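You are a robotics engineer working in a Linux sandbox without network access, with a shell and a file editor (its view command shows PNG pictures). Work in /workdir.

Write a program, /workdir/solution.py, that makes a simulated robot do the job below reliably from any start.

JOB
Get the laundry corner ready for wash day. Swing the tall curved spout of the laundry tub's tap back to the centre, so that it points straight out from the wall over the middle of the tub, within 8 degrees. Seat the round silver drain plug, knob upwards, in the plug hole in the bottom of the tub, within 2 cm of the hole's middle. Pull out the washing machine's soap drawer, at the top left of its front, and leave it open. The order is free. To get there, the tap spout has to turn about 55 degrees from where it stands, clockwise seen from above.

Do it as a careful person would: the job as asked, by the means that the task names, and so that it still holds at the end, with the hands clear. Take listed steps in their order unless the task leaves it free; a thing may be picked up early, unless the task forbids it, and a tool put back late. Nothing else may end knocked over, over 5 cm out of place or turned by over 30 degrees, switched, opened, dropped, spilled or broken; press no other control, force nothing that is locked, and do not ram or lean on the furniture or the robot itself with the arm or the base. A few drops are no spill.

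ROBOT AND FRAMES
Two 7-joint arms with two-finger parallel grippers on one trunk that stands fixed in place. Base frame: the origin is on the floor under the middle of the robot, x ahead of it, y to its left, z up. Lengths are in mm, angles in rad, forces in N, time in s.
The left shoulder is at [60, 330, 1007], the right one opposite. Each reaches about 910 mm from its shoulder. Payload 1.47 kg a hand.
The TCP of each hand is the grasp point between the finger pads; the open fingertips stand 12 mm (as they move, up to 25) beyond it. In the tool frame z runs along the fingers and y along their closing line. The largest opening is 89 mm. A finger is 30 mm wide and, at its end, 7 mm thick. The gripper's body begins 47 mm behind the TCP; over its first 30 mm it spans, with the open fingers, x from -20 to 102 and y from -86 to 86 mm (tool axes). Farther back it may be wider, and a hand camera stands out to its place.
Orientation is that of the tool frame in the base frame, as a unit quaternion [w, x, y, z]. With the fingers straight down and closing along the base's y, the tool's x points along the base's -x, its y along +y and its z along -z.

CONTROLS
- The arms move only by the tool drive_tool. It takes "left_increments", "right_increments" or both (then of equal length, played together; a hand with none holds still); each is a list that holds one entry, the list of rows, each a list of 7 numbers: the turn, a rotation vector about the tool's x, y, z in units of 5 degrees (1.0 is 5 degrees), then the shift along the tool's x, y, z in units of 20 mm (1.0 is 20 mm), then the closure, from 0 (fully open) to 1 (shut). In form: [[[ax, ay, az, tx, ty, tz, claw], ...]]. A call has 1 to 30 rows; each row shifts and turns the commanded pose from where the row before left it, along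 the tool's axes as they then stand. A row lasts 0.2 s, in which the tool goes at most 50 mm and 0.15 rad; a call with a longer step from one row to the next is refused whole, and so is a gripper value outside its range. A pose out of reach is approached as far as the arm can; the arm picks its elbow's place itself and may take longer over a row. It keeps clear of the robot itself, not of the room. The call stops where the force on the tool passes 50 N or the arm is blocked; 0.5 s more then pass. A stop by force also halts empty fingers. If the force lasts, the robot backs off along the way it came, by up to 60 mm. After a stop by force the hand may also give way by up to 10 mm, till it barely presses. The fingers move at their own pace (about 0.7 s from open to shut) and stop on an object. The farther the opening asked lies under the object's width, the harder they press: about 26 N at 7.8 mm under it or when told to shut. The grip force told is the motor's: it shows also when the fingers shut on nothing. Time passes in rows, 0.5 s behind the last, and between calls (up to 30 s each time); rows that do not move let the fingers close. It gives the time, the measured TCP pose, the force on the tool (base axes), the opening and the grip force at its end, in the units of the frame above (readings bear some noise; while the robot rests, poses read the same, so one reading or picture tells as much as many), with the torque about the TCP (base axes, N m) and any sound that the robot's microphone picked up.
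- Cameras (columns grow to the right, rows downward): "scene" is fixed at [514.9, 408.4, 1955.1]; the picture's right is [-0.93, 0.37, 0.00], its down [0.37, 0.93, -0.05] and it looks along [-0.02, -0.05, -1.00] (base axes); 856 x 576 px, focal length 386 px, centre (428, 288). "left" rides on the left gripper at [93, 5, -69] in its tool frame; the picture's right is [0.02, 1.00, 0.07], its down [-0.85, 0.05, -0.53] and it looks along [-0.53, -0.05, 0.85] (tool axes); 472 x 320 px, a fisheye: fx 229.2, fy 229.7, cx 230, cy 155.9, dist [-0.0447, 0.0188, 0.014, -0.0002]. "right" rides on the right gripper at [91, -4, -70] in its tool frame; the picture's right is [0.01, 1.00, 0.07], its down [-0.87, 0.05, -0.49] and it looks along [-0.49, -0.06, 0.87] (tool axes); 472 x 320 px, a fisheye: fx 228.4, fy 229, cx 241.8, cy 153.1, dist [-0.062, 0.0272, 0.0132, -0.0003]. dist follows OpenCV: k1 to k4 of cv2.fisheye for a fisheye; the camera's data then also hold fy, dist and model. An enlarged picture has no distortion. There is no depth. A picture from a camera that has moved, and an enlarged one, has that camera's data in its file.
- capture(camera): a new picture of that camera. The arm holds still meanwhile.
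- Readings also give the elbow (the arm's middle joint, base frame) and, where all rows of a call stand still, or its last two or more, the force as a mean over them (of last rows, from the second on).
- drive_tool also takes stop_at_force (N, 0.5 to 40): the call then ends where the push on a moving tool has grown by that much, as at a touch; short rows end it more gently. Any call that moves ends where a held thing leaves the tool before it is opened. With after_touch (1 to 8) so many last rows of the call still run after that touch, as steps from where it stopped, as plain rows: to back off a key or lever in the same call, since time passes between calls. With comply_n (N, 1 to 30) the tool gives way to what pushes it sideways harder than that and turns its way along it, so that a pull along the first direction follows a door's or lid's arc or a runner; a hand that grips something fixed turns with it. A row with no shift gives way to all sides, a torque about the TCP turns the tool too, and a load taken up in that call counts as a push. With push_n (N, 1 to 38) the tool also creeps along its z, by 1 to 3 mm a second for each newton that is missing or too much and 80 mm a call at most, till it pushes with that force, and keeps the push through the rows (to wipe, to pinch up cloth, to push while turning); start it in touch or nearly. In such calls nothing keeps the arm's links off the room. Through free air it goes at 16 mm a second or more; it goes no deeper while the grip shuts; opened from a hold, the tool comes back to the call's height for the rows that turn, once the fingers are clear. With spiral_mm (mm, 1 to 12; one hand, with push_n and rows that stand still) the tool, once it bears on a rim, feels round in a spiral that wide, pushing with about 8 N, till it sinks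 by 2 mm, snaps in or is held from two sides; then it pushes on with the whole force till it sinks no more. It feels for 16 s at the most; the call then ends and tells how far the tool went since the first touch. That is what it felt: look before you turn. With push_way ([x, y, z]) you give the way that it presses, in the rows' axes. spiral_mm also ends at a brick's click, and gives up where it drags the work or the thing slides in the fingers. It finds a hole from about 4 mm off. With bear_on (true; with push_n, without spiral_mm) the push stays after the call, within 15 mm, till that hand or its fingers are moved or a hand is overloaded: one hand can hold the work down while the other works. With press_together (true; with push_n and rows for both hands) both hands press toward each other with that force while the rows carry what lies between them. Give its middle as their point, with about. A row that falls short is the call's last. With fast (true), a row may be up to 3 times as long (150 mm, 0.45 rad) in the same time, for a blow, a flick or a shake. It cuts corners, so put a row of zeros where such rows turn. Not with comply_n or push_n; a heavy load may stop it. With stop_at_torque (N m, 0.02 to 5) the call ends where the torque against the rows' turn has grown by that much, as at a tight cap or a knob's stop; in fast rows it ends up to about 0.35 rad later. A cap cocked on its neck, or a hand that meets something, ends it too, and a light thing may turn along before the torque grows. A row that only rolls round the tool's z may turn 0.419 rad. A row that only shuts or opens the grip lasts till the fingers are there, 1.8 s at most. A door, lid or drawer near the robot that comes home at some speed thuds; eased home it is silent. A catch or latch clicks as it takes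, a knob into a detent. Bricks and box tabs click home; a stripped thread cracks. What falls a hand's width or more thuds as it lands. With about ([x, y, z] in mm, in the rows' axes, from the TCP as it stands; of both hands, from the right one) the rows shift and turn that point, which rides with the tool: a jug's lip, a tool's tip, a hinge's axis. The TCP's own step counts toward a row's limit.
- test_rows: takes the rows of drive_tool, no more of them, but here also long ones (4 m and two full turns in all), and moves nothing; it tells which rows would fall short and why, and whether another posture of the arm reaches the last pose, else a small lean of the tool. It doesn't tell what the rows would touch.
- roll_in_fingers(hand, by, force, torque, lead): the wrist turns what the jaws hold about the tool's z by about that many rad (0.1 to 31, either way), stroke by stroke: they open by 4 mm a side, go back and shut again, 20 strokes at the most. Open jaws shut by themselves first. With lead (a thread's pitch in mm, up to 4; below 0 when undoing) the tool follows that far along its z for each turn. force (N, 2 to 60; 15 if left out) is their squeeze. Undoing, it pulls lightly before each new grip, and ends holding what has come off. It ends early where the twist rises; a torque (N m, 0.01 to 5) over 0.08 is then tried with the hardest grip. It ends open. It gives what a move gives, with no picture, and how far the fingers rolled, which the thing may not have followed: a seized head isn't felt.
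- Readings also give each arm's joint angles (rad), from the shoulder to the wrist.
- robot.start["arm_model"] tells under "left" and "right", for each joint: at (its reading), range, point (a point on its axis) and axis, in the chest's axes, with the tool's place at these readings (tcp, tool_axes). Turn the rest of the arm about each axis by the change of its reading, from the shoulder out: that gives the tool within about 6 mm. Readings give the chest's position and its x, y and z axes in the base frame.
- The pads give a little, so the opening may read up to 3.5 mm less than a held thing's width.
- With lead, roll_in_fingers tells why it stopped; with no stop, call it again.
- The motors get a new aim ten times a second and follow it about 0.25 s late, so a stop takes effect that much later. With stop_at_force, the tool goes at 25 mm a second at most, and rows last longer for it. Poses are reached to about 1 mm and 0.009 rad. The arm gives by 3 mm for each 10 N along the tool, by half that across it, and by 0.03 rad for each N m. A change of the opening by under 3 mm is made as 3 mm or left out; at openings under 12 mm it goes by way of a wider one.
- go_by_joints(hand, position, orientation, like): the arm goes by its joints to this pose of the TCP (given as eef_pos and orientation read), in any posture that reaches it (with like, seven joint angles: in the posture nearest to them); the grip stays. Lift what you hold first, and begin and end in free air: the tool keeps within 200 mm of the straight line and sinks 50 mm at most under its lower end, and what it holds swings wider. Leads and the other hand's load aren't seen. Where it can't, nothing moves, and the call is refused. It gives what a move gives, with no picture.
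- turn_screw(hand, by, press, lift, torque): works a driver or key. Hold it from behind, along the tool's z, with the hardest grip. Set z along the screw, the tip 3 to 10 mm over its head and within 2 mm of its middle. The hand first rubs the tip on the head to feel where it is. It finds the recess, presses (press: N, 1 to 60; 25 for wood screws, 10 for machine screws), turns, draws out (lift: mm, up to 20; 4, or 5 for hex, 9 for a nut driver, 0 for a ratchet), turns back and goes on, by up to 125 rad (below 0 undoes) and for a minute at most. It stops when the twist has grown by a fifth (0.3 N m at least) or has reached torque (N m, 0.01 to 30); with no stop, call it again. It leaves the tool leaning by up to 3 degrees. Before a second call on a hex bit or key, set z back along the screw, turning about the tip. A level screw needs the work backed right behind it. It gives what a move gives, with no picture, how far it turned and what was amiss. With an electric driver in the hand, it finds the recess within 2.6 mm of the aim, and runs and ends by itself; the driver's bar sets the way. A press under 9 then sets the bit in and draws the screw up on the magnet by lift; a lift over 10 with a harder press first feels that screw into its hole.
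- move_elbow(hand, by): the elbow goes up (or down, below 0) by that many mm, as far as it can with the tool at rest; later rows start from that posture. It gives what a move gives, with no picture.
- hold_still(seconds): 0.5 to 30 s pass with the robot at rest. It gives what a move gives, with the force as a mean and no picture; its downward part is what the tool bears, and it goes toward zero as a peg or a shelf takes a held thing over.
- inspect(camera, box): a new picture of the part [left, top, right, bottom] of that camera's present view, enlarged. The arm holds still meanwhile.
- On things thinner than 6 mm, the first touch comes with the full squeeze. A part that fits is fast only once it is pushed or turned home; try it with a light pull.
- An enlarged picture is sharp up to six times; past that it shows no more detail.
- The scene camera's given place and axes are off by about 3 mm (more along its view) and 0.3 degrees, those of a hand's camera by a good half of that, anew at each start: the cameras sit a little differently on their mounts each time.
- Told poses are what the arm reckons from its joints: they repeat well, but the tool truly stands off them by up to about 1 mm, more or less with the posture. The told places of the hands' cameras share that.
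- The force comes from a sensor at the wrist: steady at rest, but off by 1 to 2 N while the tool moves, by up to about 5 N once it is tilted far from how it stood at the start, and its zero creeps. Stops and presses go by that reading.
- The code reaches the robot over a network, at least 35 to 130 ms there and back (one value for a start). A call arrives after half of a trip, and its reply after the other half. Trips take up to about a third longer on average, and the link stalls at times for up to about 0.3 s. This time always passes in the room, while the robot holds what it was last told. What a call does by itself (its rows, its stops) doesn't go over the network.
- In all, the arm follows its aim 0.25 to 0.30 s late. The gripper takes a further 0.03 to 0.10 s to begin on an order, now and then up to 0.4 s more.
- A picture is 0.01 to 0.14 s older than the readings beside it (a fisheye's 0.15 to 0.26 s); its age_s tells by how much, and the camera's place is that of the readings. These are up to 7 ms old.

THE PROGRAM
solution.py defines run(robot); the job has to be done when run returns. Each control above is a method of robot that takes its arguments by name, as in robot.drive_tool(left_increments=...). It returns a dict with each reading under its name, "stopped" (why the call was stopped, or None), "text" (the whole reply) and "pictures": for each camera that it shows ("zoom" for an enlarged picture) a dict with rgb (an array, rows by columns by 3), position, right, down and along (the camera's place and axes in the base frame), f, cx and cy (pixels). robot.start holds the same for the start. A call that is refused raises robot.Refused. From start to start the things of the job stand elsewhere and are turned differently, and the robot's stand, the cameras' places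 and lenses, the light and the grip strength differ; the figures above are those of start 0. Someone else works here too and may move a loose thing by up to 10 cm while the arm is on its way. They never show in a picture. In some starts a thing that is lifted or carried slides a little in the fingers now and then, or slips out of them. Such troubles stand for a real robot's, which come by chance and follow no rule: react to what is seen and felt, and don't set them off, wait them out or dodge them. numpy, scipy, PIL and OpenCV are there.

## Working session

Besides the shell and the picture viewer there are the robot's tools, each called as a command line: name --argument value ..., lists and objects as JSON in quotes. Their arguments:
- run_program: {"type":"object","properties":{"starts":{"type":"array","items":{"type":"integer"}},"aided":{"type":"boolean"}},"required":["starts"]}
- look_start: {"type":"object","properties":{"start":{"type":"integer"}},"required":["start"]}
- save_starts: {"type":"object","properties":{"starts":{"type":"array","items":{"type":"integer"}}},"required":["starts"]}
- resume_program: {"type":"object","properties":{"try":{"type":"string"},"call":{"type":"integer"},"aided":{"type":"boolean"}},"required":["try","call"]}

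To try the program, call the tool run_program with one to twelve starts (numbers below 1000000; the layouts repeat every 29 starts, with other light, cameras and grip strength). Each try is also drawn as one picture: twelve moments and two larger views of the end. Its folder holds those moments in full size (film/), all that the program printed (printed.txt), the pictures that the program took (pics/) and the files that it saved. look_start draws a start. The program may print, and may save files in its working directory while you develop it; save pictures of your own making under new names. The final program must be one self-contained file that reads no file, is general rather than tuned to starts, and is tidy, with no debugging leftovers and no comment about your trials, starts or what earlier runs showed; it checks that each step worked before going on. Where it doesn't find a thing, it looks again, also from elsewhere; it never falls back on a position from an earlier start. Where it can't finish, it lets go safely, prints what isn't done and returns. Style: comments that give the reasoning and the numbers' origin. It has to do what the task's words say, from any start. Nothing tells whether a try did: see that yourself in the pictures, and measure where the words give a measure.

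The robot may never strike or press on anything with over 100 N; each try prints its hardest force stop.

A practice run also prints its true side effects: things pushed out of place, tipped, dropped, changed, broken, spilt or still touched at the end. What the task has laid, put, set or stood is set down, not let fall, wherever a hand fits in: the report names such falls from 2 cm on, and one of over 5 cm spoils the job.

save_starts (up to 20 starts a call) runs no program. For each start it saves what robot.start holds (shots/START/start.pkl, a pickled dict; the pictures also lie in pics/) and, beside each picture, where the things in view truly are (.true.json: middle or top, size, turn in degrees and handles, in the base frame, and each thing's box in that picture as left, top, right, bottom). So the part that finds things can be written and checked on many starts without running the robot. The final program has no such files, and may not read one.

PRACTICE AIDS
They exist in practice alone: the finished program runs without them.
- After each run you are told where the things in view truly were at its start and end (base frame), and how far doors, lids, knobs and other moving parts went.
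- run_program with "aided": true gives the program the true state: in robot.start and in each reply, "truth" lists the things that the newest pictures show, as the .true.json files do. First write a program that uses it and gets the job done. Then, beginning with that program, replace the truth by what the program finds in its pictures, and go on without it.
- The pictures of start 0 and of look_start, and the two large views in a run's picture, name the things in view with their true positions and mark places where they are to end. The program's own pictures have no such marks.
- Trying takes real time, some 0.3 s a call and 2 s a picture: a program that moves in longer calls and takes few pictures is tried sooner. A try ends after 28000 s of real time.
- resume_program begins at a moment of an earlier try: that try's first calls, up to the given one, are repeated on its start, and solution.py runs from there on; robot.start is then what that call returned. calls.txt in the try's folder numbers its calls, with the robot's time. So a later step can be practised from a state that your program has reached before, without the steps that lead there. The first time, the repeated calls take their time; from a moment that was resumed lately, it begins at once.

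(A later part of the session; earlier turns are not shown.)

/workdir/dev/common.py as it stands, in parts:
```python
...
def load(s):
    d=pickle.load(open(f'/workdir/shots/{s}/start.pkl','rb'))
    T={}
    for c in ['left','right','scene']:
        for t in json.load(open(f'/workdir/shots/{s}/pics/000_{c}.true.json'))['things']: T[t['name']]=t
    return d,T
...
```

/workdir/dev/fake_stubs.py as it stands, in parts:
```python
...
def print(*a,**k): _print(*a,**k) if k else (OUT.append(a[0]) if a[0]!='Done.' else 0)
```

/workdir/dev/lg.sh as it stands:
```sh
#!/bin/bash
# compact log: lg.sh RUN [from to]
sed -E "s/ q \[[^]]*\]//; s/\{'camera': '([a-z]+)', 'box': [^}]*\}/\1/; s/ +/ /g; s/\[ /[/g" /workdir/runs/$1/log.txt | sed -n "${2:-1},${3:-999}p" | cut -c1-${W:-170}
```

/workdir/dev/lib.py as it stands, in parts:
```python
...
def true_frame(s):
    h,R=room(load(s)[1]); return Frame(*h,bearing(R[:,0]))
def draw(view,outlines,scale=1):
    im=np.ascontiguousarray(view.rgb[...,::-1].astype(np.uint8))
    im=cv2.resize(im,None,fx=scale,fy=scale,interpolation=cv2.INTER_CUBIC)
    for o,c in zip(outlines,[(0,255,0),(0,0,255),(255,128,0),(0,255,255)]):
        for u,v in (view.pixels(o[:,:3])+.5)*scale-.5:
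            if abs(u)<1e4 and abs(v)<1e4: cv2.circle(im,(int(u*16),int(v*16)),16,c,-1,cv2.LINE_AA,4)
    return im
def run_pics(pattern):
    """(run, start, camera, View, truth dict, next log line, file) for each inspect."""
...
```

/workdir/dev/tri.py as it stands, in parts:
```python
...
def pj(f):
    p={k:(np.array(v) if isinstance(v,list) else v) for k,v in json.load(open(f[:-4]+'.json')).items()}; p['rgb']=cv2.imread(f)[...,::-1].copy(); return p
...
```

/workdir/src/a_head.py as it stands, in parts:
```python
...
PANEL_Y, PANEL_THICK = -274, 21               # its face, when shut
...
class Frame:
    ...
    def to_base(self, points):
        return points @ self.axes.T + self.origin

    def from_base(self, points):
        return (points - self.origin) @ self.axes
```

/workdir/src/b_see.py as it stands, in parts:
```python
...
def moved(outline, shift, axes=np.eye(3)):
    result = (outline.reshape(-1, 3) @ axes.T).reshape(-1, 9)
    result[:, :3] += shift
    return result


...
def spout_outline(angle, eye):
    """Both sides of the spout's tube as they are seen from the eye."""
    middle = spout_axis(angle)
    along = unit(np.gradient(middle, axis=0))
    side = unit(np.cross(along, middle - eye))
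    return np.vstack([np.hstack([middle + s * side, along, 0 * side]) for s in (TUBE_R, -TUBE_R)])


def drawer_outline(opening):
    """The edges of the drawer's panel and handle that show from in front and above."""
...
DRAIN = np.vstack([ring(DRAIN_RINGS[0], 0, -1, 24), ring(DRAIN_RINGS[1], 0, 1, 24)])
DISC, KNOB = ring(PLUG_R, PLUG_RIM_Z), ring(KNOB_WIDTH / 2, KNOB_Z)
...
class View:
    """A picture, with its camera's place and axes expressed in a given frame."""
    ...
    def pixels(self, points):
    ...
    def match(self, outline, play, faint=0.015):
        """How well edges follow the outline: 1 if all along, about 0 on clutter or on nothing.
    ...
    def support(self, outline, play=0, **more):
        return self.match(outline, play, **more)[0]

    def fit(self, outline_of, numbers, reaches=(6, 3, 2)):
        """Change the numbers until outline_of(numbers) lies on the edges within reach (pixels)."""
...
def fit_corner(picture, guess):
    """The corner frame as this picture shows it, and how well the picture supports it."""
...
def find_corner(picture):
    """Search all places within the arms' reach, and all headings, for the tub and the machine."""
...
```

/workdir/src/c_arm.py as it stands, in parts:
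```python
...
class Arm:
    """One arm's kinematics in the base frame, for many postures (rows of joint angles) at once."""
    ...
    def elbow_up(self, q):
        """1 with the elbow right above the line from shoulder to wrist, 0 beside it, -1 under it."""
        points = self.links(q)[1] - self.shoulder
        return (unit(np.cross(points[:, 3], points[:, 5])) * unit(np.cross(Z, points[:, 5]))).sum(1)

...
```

```bash
cd /workdir && dev/lg.sh 017_start129 | grep -v -E 'go_by|drive' | head -40; echo; grep -B4 -A3 LIKE runs/017_start128/log.txt | cut -c1-220; echo;  dev/lg.sh 017_start130 | grep -E 'corner|drain|best'; ls runs/017_start130 runs/017_start130/pics; grep -c go_by runs/017*/log.txt
```

```text
corner [409.4 680. 543.6 -44.5] 0.75
 #8 inspect scene []
best 55.00 0.66 0.57
 #11 inspect left []
drain [413.2 683.8 552.2] 0.99
 #13 inspect scene []
 plug? [557.8 -135.6 307.5] 0.81 0.85 0
carry left [0. 0. 0.] [-67. 0. 16. 45.] 27.25
 #16 inspect left []
 plug? [563.4 -139.4 296.4] 0.74 0.70 0
 #18 inspect left []
 plug? [564.5 -139.1 300.5] 0.55 0.58 0
felt [0.1 -0.1 -8. ]
set [-0. 0.9 -4.1]
 #30 inspect left []
 plug? [-0.8 1.8 -3.6] 0.71 0.64 0.09
 #33 inspect scene []
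best 55.00 0.65 0.56
spout style left 0.00 (10, 0, 1) 37.18
 #48 inspect scene []
best -0.50 0.76 0.51
 #52 inspect right []
best 33 0.47 0.28
drawer style right ledge 190 (15, 0, -1) 39.49
 #67 inspect right []
best 186 0.65 0.29
 #71 inspect scene []
 #72 inspect scene []
 plug? [-13. 4.9 -7.2] 0.88 0.73 0.10
carry left [0. 0. 0.] [171. 0. -1. 45.] 32.13
 #75 inspect left []
 plug? [-8. 4.1 4.5] 0.76 0.69 0.14
 #77 inspect left []
 plug? [-3.7 3.3 -0.1] 0.78 0.60 0.14
 plug? [-4.3 3.2 0.2] 0.82 0.66 0.12
felt [-0.7 -0. -8.1]
set [0.2 0.8 -3.8]
 #89 inspect left []
 plug? [1.8 0.3 -3.7] 0.78 0.69 0.09
 #92 inspect scene []

  #48 drive l t 85.30 p [750.5 382.4 669. ] F [-0.3 -0.4  0.3] w 88.80 q [-0.1  1.1 -0.   1.2  0.1  0.7 -0.4] 
  #49 inspect {'camera': 'left', 'box': [173, 78, 298, 196]} []
  plug? [2.6 0.6 1.6] 0.64 0.82 0.11
  #50 go_by l t 88.30 p [ 553.8  575.4 1222.1] F [-0.3 -0.4  0.2] w 88.80 q [-0.5 -0.  -0.1  1.5  0.1  1.3 -1.1] dq 0.15
LIKE left [-0.054, 1.131, -0.045, 1.196, 0.126, 0.707, -0.445] [-0.605, -0.008, 0.1, 1.468, 0.116, 1.264, -1.069] [-0.454, -0.014, -0.051, 1.477, 0.117, 1.257, -1.068]
  #51 go_by l t 89.80 p [ 286.3  556.  1206.4] F [ 0.3 -0.3  0.1] w 88.80 q [-1.1 -0.4  0.2  1.7  0.1  1.8 -1.7] dq 0.07
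  #52 inspect {'camera': 'scene', 'box': [44, 82, 277, 237]} []
best 54.00 0.74 0.50
--
  #55 go_by l t 96.50 p [ 440.6  441.1 1149.9] F [0.3 0.  0.1] w 88.80 q [ 0.3 -0.3 -0.6  1.7  0.   1.7 -0.2] dq 0.03
  #56 go_by l t 97.80 p [ 479.4  364.1 1120.4] F [ 0.5 -0.2  0.3] w 88.80 q [ 0.8 -0.2 -0.9  1.7  0.   1.6  0.3] dq 0.05
  #57 go_by l t 99.50 p [ 523.9  670.3 1363.5] F [ 0.1 -0.1 -0.2] w 88.80 q [ 0.9  0.1 -1.7  1.2  0.1  1.1  0.7] dq 0.01
  #58 go_by l t 101.60 p [ 878.   210.9 1105.3] F [-0.4  0.4  0.2] w 88.80 q [ 0.8  1.1 -1.1  1.1 -1.   0.5  1.9] dq 0.96
LIKE left [0.908, 0.143, -1.674, 1.236, 0.133, 1.141, 0.681] [0.911, 1.373, -1.534, 1.174, -0.044, 0.273, 1.413] [0.799, 1.052, -1.065, 1.089, -1.002, 0.464, 1.911]
  #59 go_by l t 103.40 p [ 874.6  147.7 1059.6] F [ 0.1 -0.4  0.2] w 88.80 q [ 0.9  1.2 -1.2  1.1 -0.5  0.4  1.6] dq 0.01
  #60 go_by l t 104.80 p [ 878.6  210.9 1104. ] F [ 0.1 -0.5  0.2] w 88.80 q [ 0.9  1.4 -1.5  1.2 -0.   0.3  1.4] dq 0.01
  #61 drive l t 110.10 p [ 929.6  241.3 1104.2] F [0.1 0.2 0.2] w 88.80 q [ 0.6  1.4 -1.5  0.7 -0.   0.4  1.4] 

corner [391.2 705.7 558.4 -40.8] 0.72
best 54.50 0.65 0.62
drain [391.2 711.8 560.1] 0.99
best 54.50 0.65 0.61
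best -0.50 0.74 0.55
best 43 0.41 0.30
best 42 0.55 0.32
best 182 0.41 0.23
best 186 0.42 0.28
best 190 0.44 0.23
best -1.00 0.75 0.55
runs/017_start130:
calls.txt
film
film.png
log.txt
pics
printed.txt
solution.py

runs/017_start130/pics:
000_left.json
000_left.png
000_right.json
000_right.png
000_scene.json
000_scene.png
005_zoom.json
005_zoom.png
007_zoom.json
007_zoom.png
010_zoom.json
010_zoom.png
014_zoom.json
014_zoom.png
016_zoom.json
016_zoom.png
032_zoom.json
032_zoom.png
036_zoom.json
036_zoom.png
038_zoom.json
038_zoom.png
053_zoom.json
053_zoom.png
057_zoom.json
057_zoom.png
074_zoom.json
074_zoom.png
079_zoom.json
079_zoom.png
081_zoom.json
081_zoom.png
100_zoom.json
100_zoom.png
102_zoom.json
102_zoom.png
106_zoom.json
106_zoom.png
110_zoom.json
110_zoom.png
111_zoom.json
111_zoom.png
112_zoom.json
112_zoom.png
runs/017_start120/log.txt:36
runs/017_start121/log.txt:31
runs/017_start122/log.txt:45
runs/017_start123/log.txt:26
runs/017_start124/log.txt:66
runs/017_start125/log.txt:37
runs/017_start126/log.txt:41
runs/017_start127/log.txt:35
runs/017_start128/log.txt:43
runs/017_start129/log.txt:39
runs/017_start130/log.txt:37
runs/017_start131/log.txt:38
```

save_starts --starts '[120,121,122,123,124,125,126,127,128,129,130,131]'

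```text
shots/120: start.pkl, pics/000_scene.true.json, pics/000_right.true.json, pics/000_left.true.json
shots/121: start.pkl, pics/000_scene.true.json, pics/000_right.true.json, pics/000_left.true.json
shots/122: start.pkl, pics/000_scene.true.json, pics/000_right.true.json, pics/000_left.true.json
shots/123: start.pkl, pics/000_scene.true.json, pics/000_right.true.json, pics/000_left.true.json
shots/124: start.pkl, pics/000_scene.true.json, pics/000_right.true.json, pics/000_left.true.json
shots/125: start.pkl, pics/000_scene.true.json, pics/000_right.true.json, pics/000_left.true.json
shots/126: start.pkl, pics/000_scene.true.json, pics/000_right.true.json, pics/000_left.true.json
shots/127: start.pkl, pics/000_scene.true.json, pics/000_right.true.json, pics/000_left.true.json
shots/128: start.pkl, pics/000_scene.true.json, pics/000_right.true.json, pics/000_left.true.json
shots/129: start.pkl, pics/000_scene.true.json, pics/000_right.true.json, pics/000_left.true.json
shots/130: start.pkl, pics/000_scene.true.json, pics/000_right.true.json, pics/000_left.true.json
shots/131: start.pkl, pics/000_scene.true.json, pics/000_right.true.json, pics/000_left.true.json
```

```bash
cd /workdir && cat dev/lib.py dev/common.py dev/t_dr.py
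```

```text
import sys,glob,re,time; sys.path.insert(0,'/workdir/dev')
from common import *
from tri import pj
exec(''.join(open(f).read() for f in sorted(glob.glob('/workdir/src/[a-f]_*.py'))))
np.set_printoptions(precision=2,suppress=True,linewidth=220)
VERB=[0]
def DBG(*a):
    if VERB[0]: print(*[('%.2f'%x if isinstance(x,(float,np.floating)) else x) for x in a])
def true_frame(s):
    h,R=room(load(s)[1]); return Frame(*h,bearing(R[:,0]))
def draw(view,outlines,scale=1):
    im=np.ascontiguousarray(view.rgb[...,::-1].astype(np.uint8))
    im=cv2.resize(im,None,fx=scale,fy=scale,interpolation=cv2.INTER_CUBIC)
    for o,c in zip(outlines,[(0,255,0),(0,0,255),(255,128,0),(0,255,255)]):
        for u,v in (view.pixels(o[:,:3])+.5)*scale-.5:
            if abs(u)<1e4 and abs(v)<1e4: cv2.circle(im,(int(u*16),int(v*16)),16,c,-1,cv2.LINE_AA,4)
    return im
def run_pics(pattern):
    """(run, start, camera, View, truth dict, next log line, file) for each inspect."""
    D=[]
    for run in sorted(glob.glob('/workdir/runs/'+pattern)):
        s=int(run.split('start')[1]); L=open(run+'/log.txt').read().split('\n')
        Zs=sorted(glob.glob(run+'/pics/*zoom.png')); I=[i for i,l in enumerate(L) if ' inspect ' in l]
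        nums=lambda l:[float(x) for x in re.search(r'\[(.*?)\]',l).group(1).replace(',',' ').split()]
        S=Frame(*nums(L[0])); F=Frame(*nums([l for l in L if l.startswith('drain')][-1]),S.numbers[3])
        for f,i in zip(Zs,I):
            cam=re.search(r"'camera': '(\w+)'",L[i]).group(1); T={k.strip():v for k,v,_ in eval(L[i][L[i].index('}')+1:])}
            D.append((run[-13:].split('/')[-1],s,cam,View(pj(f),S if cam=='scene' else F),T,L[i+1],f))
    return D
import pickle,json,numpy as np
def load(s):
    d=pickle.load(open(f'/workdir/shots/{s}/start.pkl','rb'))
    T={}
    for c in ['left','right','scene']:
        for t in json.load(open(f'/workdir/shots/{s}/pics/000_{c}.true.json'))['things']: T[t['name']]=t
    return d,T
def room(T):
    h=np.array(T['laundry tub plug hole']['top']); p=np.array(T['tap spout']['pivot'])
    v=(p-h)[:2]; v/=np.linalg.norm(v)
    R=np.array([[v[1],v[0],0],[-v[0],v[1],0],[0,0,1]])
    return h,R
from lib import *
import ast,os
def drawer_pics(pattern):
    D=[]
    for run in sorted(glob.glob('/workdir/runs/'+pattern)):
        s=int(run.split('start')[1]); L=open(run+'/log.txt').read().split('\n')
        Zs=sorted(glob.glob(run+'/pics/*zoom.png')); I=[i for i,l in enumerate(L) if ' inspect ' in l]
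        yaw=[float(x) for x in re.search(r'\[(.*)\]',L[0]).group(1).split()][3]
        o=[float(x) for x in re.search(r'\[(.*)\]',[l for l in L if l.startswith('drain')][0]).group(1).split()]
        for f,i in zip(Zs,I):
            if "'scene'" not in L[i] and L[i+1].startswith(('best','drawer')):
                m=re.search(r"'drawer', ([-\d.]+)",L[i])
                if m: D.append((s,float(m.group(1)),View(pj(f),Frame(*o,yaw)),f))
    return D
if __name__=='__main__':
    D=drawer_pics(sys.argv[1]); ims=[]
    for s,a,v,f in D:
        v=View(v.picture,true_frame(s)); print(s,a,v.eye,f[-12:],v.rgb.shape)
        im=draw(v,[drawer_outline(a)],1.4); ims.append(im)
    ims=[ims[i] for i in map(int,sys.argv[2:])]
    cv2.imwrite('/workdir/dev/m.png',np.vstack([np.hstack(ims[i:i+3]) for i in range(0,len(ims),3)]))
```

```bash
cd /workdir && cat > dev/t_dr2.py <<'EOF'
from lib import *
END={120:194.1,121:188.1,122:185.1,123:182.8,124:193.4,125:188.3,126:187.8,127:184.6,128:189.5,129:184.6,130:177.4,131:183.6}
def dpics():
    out=[]
    for run,s,cam,v,T,nxt,f in run_pics('01[2367]_*'):
        if cam=='scene' or not nxt.startswith('best'): continue
        est=float(nxt.split()[1])
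        a=T.get('drawer')
        if a is None:
            if s<120: continue
            a=load(s)[1]['washing machine soap drawer']['now'] if est<60 else END[s] if est>150 else None
        if a is not None: out.append((run,s,cam,v,a,f))
    return out
if __name__=='__main__':
  np.set_printoptions(precision=1)
  for run,s,cam,v,a,f in dpics():
    Ft=true_frame(s); vals=np.arange(-12,215)
    sup=np.array([v.support(drawer_outline(o),1) for o in vals]); o=vals[sup.argmax()]
    h=np.array([520,PANEL_Y,205.])
    n=v.fit(lambda n: moved(drawer_outline(0),n),[0,-o,0],(10,6,3,2))
    e0=Ft.from_base(v.frame.to_base(h-o*Y))-(h-a*Y); e1=Ft.from_base(v.frame.to_base(h+n))-(h-a*Y)
    print(run[-12:],cam[0],'%5.1f'%a,e0,'%.2f'%sup.max(),'->',e1,'%.2f'%v.support(moved(drawer_outline(0),n)))
EOF
cd dev; OMP_NUM_THREADS=1 python3 t_dr2.py
```

```text
012_start0 r  29.9 [ 1.2  2.5 -2.4] 0.54 -> [-1.1  1.9  0.2] 0.56
012_start0 r 191.4 [ 1.1  0.  -2.4] 0.62 -> [ 0.3 -1.  -2.5] 0.47
012_start2 r   0.0 [-1.  -5.1 -1.3] 0.60 -> [-2.7 -1.  -4.8] 0.57
012_start2 r  87.1 [-1.  -1.  -1.3] 0.51 -> [ 0.5 -2.  -3.1] 0.42
012_start2 r  94.1 [-1.  -2.  -1.3] 0.48 -> [ 1.6 -2.4 -4.3] 0.41
012_start2 r 102.7 [-1.  -1.4 -1.3] 0.48 -> [-0.2 -5.   2.8] 0.37
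012_start2 r 109.3 [-1.  -2.8 -1.3] 0.51 -> [ 1.4 -2.6 -3.8] 0.40
012_start7 r   0.0 [-1.3 -7.1  5.3] 0.53 -> [-1.3 -5.  -0.2] 0.53
012_start7 r 183.4 [-1.2 -4.7  5.3] 0.49 -> [ 1.3 -4.   6.2] 0.55
013_start1 r  37.4 [-1.   3.  -1.8] 0.38 -> [1.3 0.3 3. ] 0.51
013_start1 r  37.4 [-1.  -1.  -1.8] 0.52 -> [ 1.7 -0.9  2.7] 0.53
013_start1 r 189.9 [-1.  -1.5 -1.8] 0.42 -> [ 1.2 -2.7  0.8] 0.48
013_start12 r   0.0 [-2.1  2.5 -1.8] 0.52 -> [ 1.1  2.3 -2.9] 0.62
013_start12 r  88.2 [-1.9  2.7 -1.8] 0.34 -> [ 0.  -0.5  3.2] 0.35
013_start12 r  88.2 [-1.9  1.7 -1.8] 0.47 -> [-0.6  1.1  7. ] 0.48
013_start12 r 189.9 [-1.6  0.4 -1.8] 0.54 -> [ 0.2  1.8 -4.3] 0.51
013_start3 r  28.2 [1.3 1.7 0.1] 0.51 -> [3.3 0.4 2.2] 0.54
013_start3 r 186.2 [2.2 0.7 0.1] 0.62 -> [ 2.5 -1.3  1.7] 0.61
013_start5 r  27.5 [ 1.4  2.8 -1.2] 0.51 -> [ 3.4 -0.3  4.2] 0.45
013_start5 r  87.3 [ 1.7  3.6 -1.2] 0.45 -> [1.  0.8 2.6] 0.46
013_start5 r 189.4 [ 2.2  1.7 -1.2] 0.57 -> [1.9 0.9 2.6] 0.55
016_start104 r   0.0 [ 0.6  0.4 -3.2] 0.58 -> [-1.   0.1 -4.4] 0.58
016_start104 r 187.3 [ 1.1 -0.3 -3.2] 0.51 -> [ 0.2 -3.2  2.7] 0.52
016_start12 r   0.0 [1.2 1.9 0.1] 0.66 -> [ 0.1  2.8 -1.9] 0.66
016_start12 r  87.6 [1.4 2.5 0.1] 0.42 -> [-0.9 -0.5  5.6] 0.46
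016_start12 r  87.6 [1.4 5.5 0.1] 0.57 -> [1.1 0.5 8.2] 0.47
016_start12 r 155.6 [ 1.6 -1.5  0.1] 0.62 -> [ 0.3 -2.7  2.1] 0.56
016_start16 r   0.0 [ 1.3 -2.4  2.2] 0.52 -> [-1.   2.2 -6.3] 0.64
016_start16 r  86.7 [ 1.3 -1.7  2.2] 0.44 -> [-1.4  1.3 -8.7] 0.40
016_start16 r 193.6 [ 1.3 -1.8  2.2] 0.41 -> [-3.3 -1.5  6.3] 0.43
016_start16 r 193.6 [1.3 1.2 2.2] 0.47 -> [-2.6 -0.6  5.5] 0.44
016_start2 r   0.0 [ 1.1 -4.5 -2.6] 0.57 -> [-1.1 -1.3 -4.4] 0.60
016_start2 r  84.5 [ 1.2  2.  -2.6] 0.40 -> [-0.3 -0.5 -4.9] 0.42
016_start2 r  84.5 [ 1.2  0.  -2.6] 0.57 -> [-0.2 -4.   3.4] 0.52
016_start2 r 194.4 [ 1.2 -2.1 -2.6] 0.53 -> [ 0.3 -3.3 -1.8] 0.48
016_start37 r  28.1 [1.4 1.3 4.6] 0.52 -> [ 2.6  0.5 -1.9] 0.45
016_start37 r  87.9 [1.2 0.1 4.6] 0.60 -> [0.2 0.2 4.3] 0.55
016_start37 r 191.9 [0.8 0.1 4.6] 0.55 -> [-1.9  0.4 -1.4] 0.42
016_start4 r   0.0 [ 2.8 -1.6  0.1] 0.68 -> [ 1.3  1.4 -3.4] 0.64
016_start4 r 189.1 [ 3.  -0.5  0.1] 0.56 -> [ 0.9 -3.2  3.2] 0.55
016_start41 r  33.3 [ 1.9  1.2 -4.1] 0.46 -> [ 1. -2.  4.] 0.51
016_start41 r  82.9 [ 2.2 -0.2 -4.1] 0.53 -> [ 2.  -3.   2.9] 0.45
016_start41 r 189.2 [ 2.8  1.1 -4.1] 0.55 -> [ 4.5  1.6 -3.8] 0.57
016_start77 r  25.7 [-0.4 -1.8 -0.1] 0.48 -> [ 2.  -2.3 -3.3] 0.48
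016_start77 r 186.0 [ 0.2  0.5 -0.1] 0.51 -> [-3.5 -3.   2.3] 0.51
017_start120 r  35.2 [ 1.5  1.2 -5.3] 0.44 -> [ 2.3 -3.8  5.4] 0.36
017_start120 r 194.1 [ 0.9  2.1 -5.3] 0.46 -> [ 2.7 -1.6  4.2] 0.49
017_start121 r  39.1 [ 0.8  1.4 -1. ] 0.56 -> [-1.1 -0.   0.6] 0.46
017_start121 r 188.1 [ 1.3  5.4 -1. ] 0.60 -> [-2.6  3.  -1.7] 0.49
017_start122 r  28.5 [1.3 2.7 3.2] 0.52 -> [ 3.   1.4 -2.4] 0.44
017_start122 r 185.1 [2.3 0.3 3.2] 0.61 -> [-0.6  0.3  1.4] 0.50
017_start123 r   0.0 [ 3.9 -3.1  2.3] 0.54 -> [ 3.3 -0.7 -3.5] 0.64
017_start123 r 182.8 [ 4.7 -0.3  2.3] 0.61 -> [ 2.3 -2.7  3.8] 0.66
017_start124 r  31.8 [ 3.7 -1.9  0.2] 0.40 -> [-0.5  1.2  0.5] 0.52
017_start124 r  31.8 [ 3.7 -1.9  0.2] 0.46 -> [ 6.1 -3.3 11.1] 0.42
017_start124 r 193.4 [ 4.3 -2.3  0.2] 0.38 -> [-0.3  1.2 -5.7] 0.54
017_start124 r 193.4 [4.3 1.7 0.2] 0.40 -> [-0.9  1.1  1.9] 0.51
017_start124 r 193.4 [4.3 1.7 0.2] 0.49 -> [ 1.  -0.7 11.6] 0.45
017_start125 r  28.4 [3.3 2.1 0.3] 0.34 -> [ 0.7 -1.7  2.5] 0.32
017_start125 r  28.4 [3.3 2.1 0.3] 0.42 -> [ 0.6 -2.1  8.7] 0.43
017_start125 r 188.3 [ 3.7 -1.   0.3] 0.40 -> [-0.4 -1.1  2.5] 0.53
017_start125 r 188.3 [ 3.7 -2.   0.3] 0.45 -> [-0.6 -2.4  3.6] 0.51
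017_start126 r  26.2 [1.9 0.8 1.1] 0.55 -> [ 0.3 -2.2  3.1] 0.51
017_start126 r 187.8 [ 2.3 -1.6  1.1] 0.64 -> [ 0.6 -2.5  1.5] 0.63
017_start127 r   0.0 [ 2.9 -4.6 -0.3] 0.59 -> [ 0.8 -1.  -3. ] 0.66
017_start127 r 184.6 [ 3.7  1.  -0.3] 0.59 -> [ 1.4 -2.4  5. ] 0.52
017_start128 r   0.0 [ 6.  -2.4  2.3] 0.43 -> [ 0.6  2.5 -4.8] 0.60
017_start128 r 189.5 [ 8.3 -0.9  2.3] 0.33 -> [ 6.7 -4.   6.7] 0.34
017_start128 r 189.5 [8.2 1.1 2.3] 0.41 -> [0.4 1.9 2.8] 0.57
017_start128 r 189.5 [8.2 0.1 2.3] 0.49 -> [0.2 2.1 5.7] 0.64
017_start129 r  28.6 [0.  0.1 2.2] 0.47 -> [ 1.1  3.2 -1.7] 0.52
017_start129 r 184.6 [1.  2.1 2.2] 0.65 -> [ 0.7  2.2 -2.8] 0.54
017_start130 r  31.0 [ 2.4 -0.4  2.1] 0.39 -> [-1.2 -4.8  5.7] 0.40
017_start130 r  31.0 [ 2.5 -3.4  2.1] 0.55 -> [ 1.2 -5.5 11.1] 0.42
017_start130 r 177.4 [3.3 4.  2.1] 0.41 -> [-1.1  1.1  3. ] 0.62
017_start130 r 177.4 [ 3.3 -1.   2.1] 0.42 -> [-2.1  3.   2.1] 0.64
017_start130 r 177.4 [ 3.3 -4.   2.1] 0.45 -> [-3.4 -0.2  0.1] 0.67
017_start131 r   0.0 [-1.3 -5.5  4.2] 0.40 -> [ 3.9  2.4 -6.5] 0.63
017_start131 r   0.0 [-1.3 -4.5  4.2] 0.45 -> [ 1.3  1.9 -4.7] 0.50
017_start131 r 183.6 [-1.3  2.1  4.2] 0.59 -> [-4.5  3.4 -0. ] 0.56
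```

```bash
cd /workdir/dev && cat > t_dr3.py <<'EOF'
from t_dr2 import *
R=[]
for run,s,cam,v,a,f in dpics():
    Ft=true_frame(s); vals=np.arange(-12,215); h=np.array([520,PANEL_Y,205.]); row=[]
    for dxs,play in(([0],1),(np.arange(-9,9.1,1.5),0)):
        sup=np.array([[v.support(moved(O,dx*X),play) for dx in dxs] for O in map(drawer_outline,vals)]); i,j=np.unravel_index(sup.argmax(),sup.shape)
        e=Ft.from_base(v.frame.to_base(h-vals[i]*Y+dxs[j]*X))-(h-a*Y)
        row+=[e[0],e[1],sup.max(),sup[abs(vals-vals[i])>6].max()]
    R.append(row)
R=np.array(R); print(np.percentile(R,[0,5,25,50,75,95,100],axis=0))
EOF
OMP_NUM_THREADS=1 python3 t_dr3.py &
cat > t_sp2.py <<'EOF'
from lib import *
ims=[]
for run,s,cam,v,T,nxt,f in run_pics('017_start1[23][09]')+run_pics('016_start77'):
    if cam=='scene' and nxt.startswith('best'):
        A=np.arange(-75,75,2.5); sup=np.array([v.support(spout_outline(a,v.eye),5) for a in A]); print(s,nxt,' '.join('%d'%(100*x) for x in sup))
        ims.append(cv2.resize(draw(v,[spout_outline(float(nxt.split()[1]),v.eye)]),(500,340)))
cv2.imwrite('m.png',np.vstack([np.hstack([ims[i] for i in r]) for r in ((4,8,12),(6,10,14))]))
st=load(128)[0]; a=Arm(st,'left'); print(a.elbow_up(np.array([[0.911, 1.373, -1.534, 1.174, -0.044, 0.273, 1.413],[0.799, 1.052, -1.065, 1.089, -1.002, 0.464, 1.911],[0.583, 1.357, -1.493, 1.008, -0.213, 1.382, 1.521],[0.4, 1.021, -0.759, 0.958, -0.927, 1.59, 1.778]])))
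EOF
OMP_NUM_THREADS=1 python3 t_sp2.py > /tmp/o.txt; wait; cat /tmp/o.txt
```

```text
[[-2.14 -7.05  0.33  0.16 -4.32 -8.05  0.34  0.19]
 [-1.36 -4.63  0.38  0.21 -3.23 -3.43  0.43  0.22]
 [ 0.51 -1.79  0.44  0.23 -0.77 -0.92  0.48  0.27]
 [ 1.33  0.1   0.51  0.27  0.48  0.72  0.54  0.3 ]
 [ 2.9   1.74  0.56  0.31  1.46  2.    0.6   0.33]
 [ 4.78  3.06  0.62  0.36  3.88  3.52  0.65  0.39]
 [ 8.26  5.51  0.68  0.39  7.74  5.74  0.67  0.41]]
120 best 55.00 0.69 0.55 29 30 28 27 24 24 24 24 23 25 25 26 26 24 24 25 25 27 28 26 25 23 25 27 25 24 23 23 22 24 24 24 25 26 26 26 25 28 30 29 32 37 36 37 38 42 48 41 42 52 51 48 68 51 51 43 36 30 31 31
120 best 55.00 0.66 0.55 32 30 28 25 25 25 26 25 25 25 25 26 24 25 25 26 25 26 28 29 26 25 23 28 24 25 23 24 22 24 24 25 25 25 25 27 26 26 27 29 32 34 38 37 39 37 46 40 43 53 46 47 66 49 50 42 33 29 33 32
120 best 1.00 0.76 0.51 34 34 31 29 28 29 28 28 29 29 28 28 27 27 28 28 27 28 30 31 31 30 31 34 31 32 38 46 50 52 61 56 51 46 43 32 35 37 35 36 34 39 37 39 40 38 44 37 36 41 36 36 33 26 25 25 21 23 24 28
120 best 1.00 0.75 0.51 34 34 31 28 29 28 28 28 28 29 28 28 27 28 27 27 27 28 30 33 31 30 32 34 32 32 37 44 50 51 60 55 52 47 44 32 36 37 35 36 34 39 38 37 39 37 43 37 36 40 36 34 33 27 26 25 21 23 26 29
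129 best 55.00 0.66 0.57 30 33 30 28 29 30 28 29 32 33 32 33 32 32 31 31 31 30 32 30 29 27 27 27 26 27 24 23 24 24 23 23 24 26 24 25 25 24 28 29 30 31 33 35 36 39 39 41 50 51 50 50 65 51 45 47 34 31 36 36
129 best 55.00 0.65 0.56 27 28 30 29 29 30 27 28 32 32 33 33 34 31 31 30 31 31 29 30 28 28 28 28 25 27 24 21 23 23 24 24 22 23 23 24 23 24 24 27 30 34 32 34 37 37 38 40 48 49 54 51 65 52 45 47 33 30 34 36
129 best -0.50 0.76 0.51 29 31 32 33 32 34 32 33 32 34 36 36 37 34 34 34 34 35 33 33 33 35 33 32 36 40 46 51 47 57 69 47 40 45 38 34 33 33 31 39 37 37 34 35 36 35 40 34 36 33 36 36 30 32 28 29 26 24 24 29
129 best -0.50 0.76 0.52 29 32 33 33 32 34 33 33 32 35 37 35 37 35 35 34 35 36 34 33 34 34 33 31 37 42 45 51 50 59 68 46 41 47 40 34 33 34 32 39 37 36 34 38 36 35 39 33 34 34 35 36 31 32 30 30 24 24 24 28
130 best 54.50 0.65 0.62 28 31 32 30 29 29 30 29 32 33 35 32 32 32 31 31 31 30 29 30 30 28 27 27 27 26 26 24 23 24 26 24 25 26 25 25 23 26 28 29 31 33 35 35 37 44 38 42 51 55 57 49 61 46 47 43 33 37 33 34
130 best 54.50 0.65 0.61 29 33 29 30 29 31 29 31 32 33 33 32 37 35 31 30 30 29 30 30 32 30 28 29 27 28 27 26 24 24 25 26 23 23 25 24 26 26 27 29 31 32 32 36 41 44 42 46 54 53 52 49 62 48 49 41 31 33 33 31
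130 best -0.50 0.74 0.55 33 35 35 35 35 36 35 34 35 38 35 37 40 36 38 35 38 34 37 35 35 38 38 38 39 43 51 54 49 59 72 49 46 49 38 35 37 34 34 39 41 32 36 38 38 40 36 38 35 37 39 35 29 33 27 27 28 24 25 22
130 best -1.00 0.75 0.55 33 35 36 35 35 35 34 33 36 39 35 41 36 36 36 36 37 36 35 34 35 37 36 38 36 41 47 53 47 59 73 49 44 48 37 34 38 34 35 39 41 33 38 40 37 41 34 38 35 40 40 36 29 34 28 27 29 25 28 24
77 best 55.00 0.64 0.52 25 25 25 24 25 27 27 31 30 32 30 30 26 26 28 31 26 23 22 24 22 18 20 20 19 18 20 20 19 19 20 20 21 21 22 23 24 26 22 28 25 28 34 30 32 35 45 34 46 51 44 41 63 44 40 36 32 29 26 23
77 best 55.00 0.64 0.55 24 24 25 24 25 27 30 31 32 30 29 28 25 26 27 30 25 23 22 24 22 21 19 20 20 20 20 19 21 20 20 24 22 21 21 23 25 24 23 27 25 27 32 33 32 34 41 36 43 48 42 41 62 46 42 36 28 26 25 26
77 best -1.00 0.71 0.48 24 25 26 25 28 30 32 35 35 33 31 32 28 29 28 32 28 27 25 28 25 26 27 27 26 33 40 42 53 60 58 44 42 44 34 32 30 33 30 31 28 28 32 29 31 31 39 32 33 32 33 31 29 28 25 22 23 19 17 17
77 best -1.00 0.72 0.47 25 26 25 25 28 30 31 34 36 33 31 31 29 29 31 29 29 27 27 29 25 23 26 26 25 33 41 42 52 61 60 42 42 45 34 32 30 32 30 30 29 28 31 30 31 32 38 31 33 30 31 31 29 26 25 22 23 21 19 18
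[0.14 0.63 0.17 0.8 ]
```

View /workdir/dev/m.png

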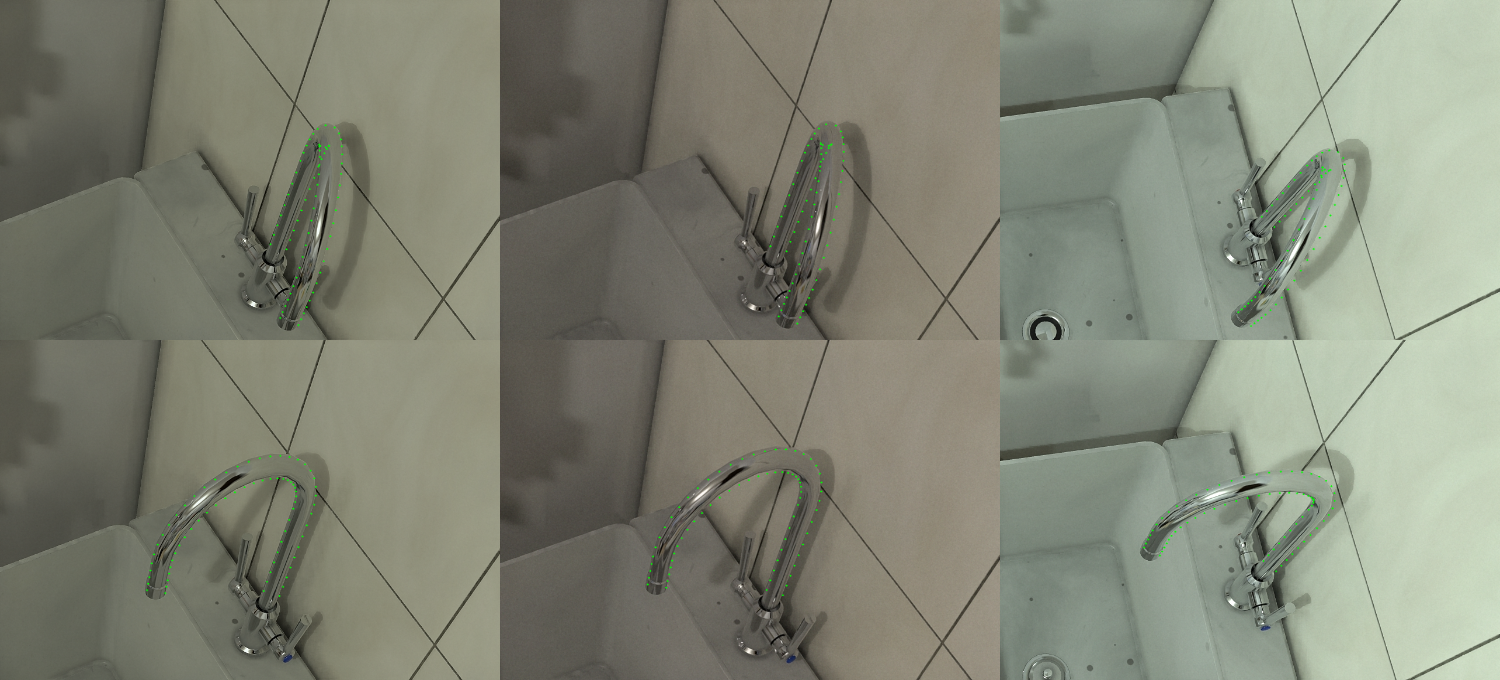

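```bash
cd /workdir/dev && cat > t_sp3.py <<'EOF'
from lib import *
R=[]
for run,s,cam,v,T,nxt,f in run_pics('01[67]_*')[::1]:
    if cam=='scene' and nxt.startswith('best'):
        a0=float(nxt.split()[1]); A=a0+np.arange(-12,12,.5); row=[]
        if R and last==(s,a0>30): continue
        last=(s,a0>30)
        O=[spout_outline(a,v.eye) for a in A]
        for faint in (.006,.01,.015,.025,.04):
            sup=np.array([v.support(o,5,faint=faint) for o in O]); row+=[sup[abs(A-a0)<2].max(),sup[abs(A-a0)>3].max()/sup[abs(A-a0)<2].max()]
        R.append(row)
print(np.percentile(R,[0,5,25,50,75,95,100],axis=0))
EOF
cat > t_c2.py <<'EOF'
from lib import *
np.set_printoptions(precision=1)
for run in sorted(glob.glob('/workdir/runs/011*')):
    s=int(run.split('start')[1]); P=sorted(glob.glob(run+'/pics/*scene.png'))
    if len(P)<2: continue
    F0,_=find_corner(pj(P[0])); F1,_=fit_corner(pj(P[1]),F0.numbers); Ft=true_frame(s); o=[]
    for F in (F0,F1):
        v=View(pj(P[1]),F); o+=[F.numbers-Ft.numbers,v.match(DRAIN,12)[1][:2]]
    print(s,*o)
EOF
export OMP_NUM_THREADS=1; python3 t_sp3.py > /tmp/o.txt & python3 t_c2.py; wait; cat /tmp/o.txt; for r in ../runs/01[67]*; do tail -8 $r/log.txt | grep 'plug?' | head -1; done | awk '{printf "%s;", $0}' | tr -s ' '
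```

```text
[[0.69 0.61 0.66 0.59 0.58 0.57 0.46 0.58 0.35 0.62]
 [0.7  0.68 0.66 0.67 0.62 0.66 0.52 0.66 0.42 0.68]
 [0.73 0.71 0.69 0.69 0.65 0.69 0.57 0.69 0.47 0.7 ]
 [0.77 0.73 0.74 0.72 0.69 0.71 0.6  0.72 0.5  0.74]
 [0.81 0.78 0.78 0.77 0.73 0.79 0.64 0.8  0.53 0.86]
 [0.87 0.86 0.83 0.87 0.8  0.88 0.72 0.9  0.61 0.95]
 [0.88 0.99 0.85 0.97 0.81 0.97 0.72 0.98 0.62 1.02]]
 plug? [ 1. -0.5 0. ] 0.85 0.58 0.12; plug? [-0.3 -0. 8.5] 0.84 0.71 0.11; plug? [-3.8 -4. -4.2] 0.74 0.69 0.11; plug? [ 4.1 -1.5 8. ] 0.87 0.54 0.14; plug? [419.1 245.4 309.5] 0.33 0.38 0; plug? [ 0.2 -2.2 7.9] 0.71 0.64 0.10; plug? [0.8 1.2 7.7] 0.78 0.68 0.12; plug? [ 3.7 -3.5 7.9] 0.83 0.59 0.14; plug? [-8.3 8.2 -7.3] 0.86 0.59 0.12; plug? [ 1.5 3.4 -3.9] 0.75 0.49 0.15; plug? [-7.2 5. -7.3] 0.88 0.65 0.12; plug? [435.3 250.6 306.8] 0.38 0.33 0; plug? [ 1.9 -4.9 7.7] 0.80 0.57 0.15; plug? [3.9 0.1 6.7] 0.80 0.63 0.16; plug? [-7.2 4. -7.5] 0.81 0.74 0.13; plug? [-2.5 0.1 -6. ] 0.67 0.64 0.13; plug? [ 1.3 -3.7 5.3] 0.78 0.70 0.11; plug? [ 1.8 0.3 -3.7] 0.78 0.69 0.09; plug? [-1.4 5.2 6.7] 0.83 0.55 0.15; plug? [-9. -2.3 -2.8] 0.84 0.62 0.10;
```

```bash
cd /workdir/dev && grep -h 'plug?' ../runs/01[67]*/log.txt | sed 's/.*\] //' | awk '{print $1,$2}' | sort -n | awk '{printf "%s/%s ", $1,$2}' | cut -c1-420; echo; grep -h 'plug?' ../runs/01[67]*/log.txt | sed 's/.*\] //' | awk '{print $2,$1}' | sort -n | awk '{printf "%s/%s ", $2,$1}' | cut -c1-320; cat > t_fp.py <<'EOF'
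from lib import *
ims=[]
for run,s,cam,v,T,nxt,f in run_pics('01[67]_*'):
    m=re.match(r'\s*plug\? \[(.*)\] ([\d.]+) ([\d.]+)',nxt)
    if m and float(m[2])<.56:
        p=np.array(m[1].split(),float); im=draw(v,[moved(DISC,p),moved(KNOB,p)]); c=v.pixels(p).astype(int); im=np.pad(im,((150,150),(150,150),(0,0)))[c[1]:c[1]+300,c[0]:c[0]+300].copy()
        cv2.putText(im,f'{s} {m[2]} {m[3]}',(5,20),0,.6,(0,0,255),2); ims.append(im)
ims+=[0*ims[0]]*(-len(ims)%5)
cv2.imwrite('m.png',np.vstack([np.hstack(ims[i:i+5]) for i in range(0,len(ims),5)]))
EOF
python3 t_fp.py
```

```text
0.33/0.38 0.38/0.33 0.40/0.57 0.47/0.60 0.50/0.86 0.52/0.70 0.53/0.70 0.54/0.66 0.55/0.58 0.55/0.78 0.56/0.54 0.57/0.84 0.57/0.84 0.58/0.82 0.59/0.63 0.60/0.70 0.60/0.84 0.61/0.71 0.61/0.76 0.62/0.71 0.63/0.70 0.64/0.73 0.64/0.81 0.64/0.82 0.64/0.84 0.65/0.55 0.65/0.60 0.65/0.68 0.65/0.69 0.65/0.78 0.66/0.55 0.66/0.79 0.67/0.56 0.67/0.60 0.67/0.64 0.67/0.65 0.67/0.70 0.67/0.72 0.67/0.72 0.67/0.82 0.68/0.41 0.68/0.56 

0.38/0.33 0.33/0.38 0.68/0.41 0.76/0.44 0.75/0.49 0.83/0.49 0.75/0.51 0.69/0.52 0.56/0.54 0.69/0.54 0.77/0.54 0.87/0.54 0.65/0.55 0.66/0.55 0.70/0.55 0.76/0.55 0.83/0.55 0.67/0.56 0.68/0.56 0.78/0.56 0.40/0.57 0.80/0.57 0.83/0.57 0.55/0.58 0.85/0.58 0.88/0.58 0.75/0.59 0.79/0.59 0.83/0.59 0.86/0.59 0.47/0.60 0.65/0.60 
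```

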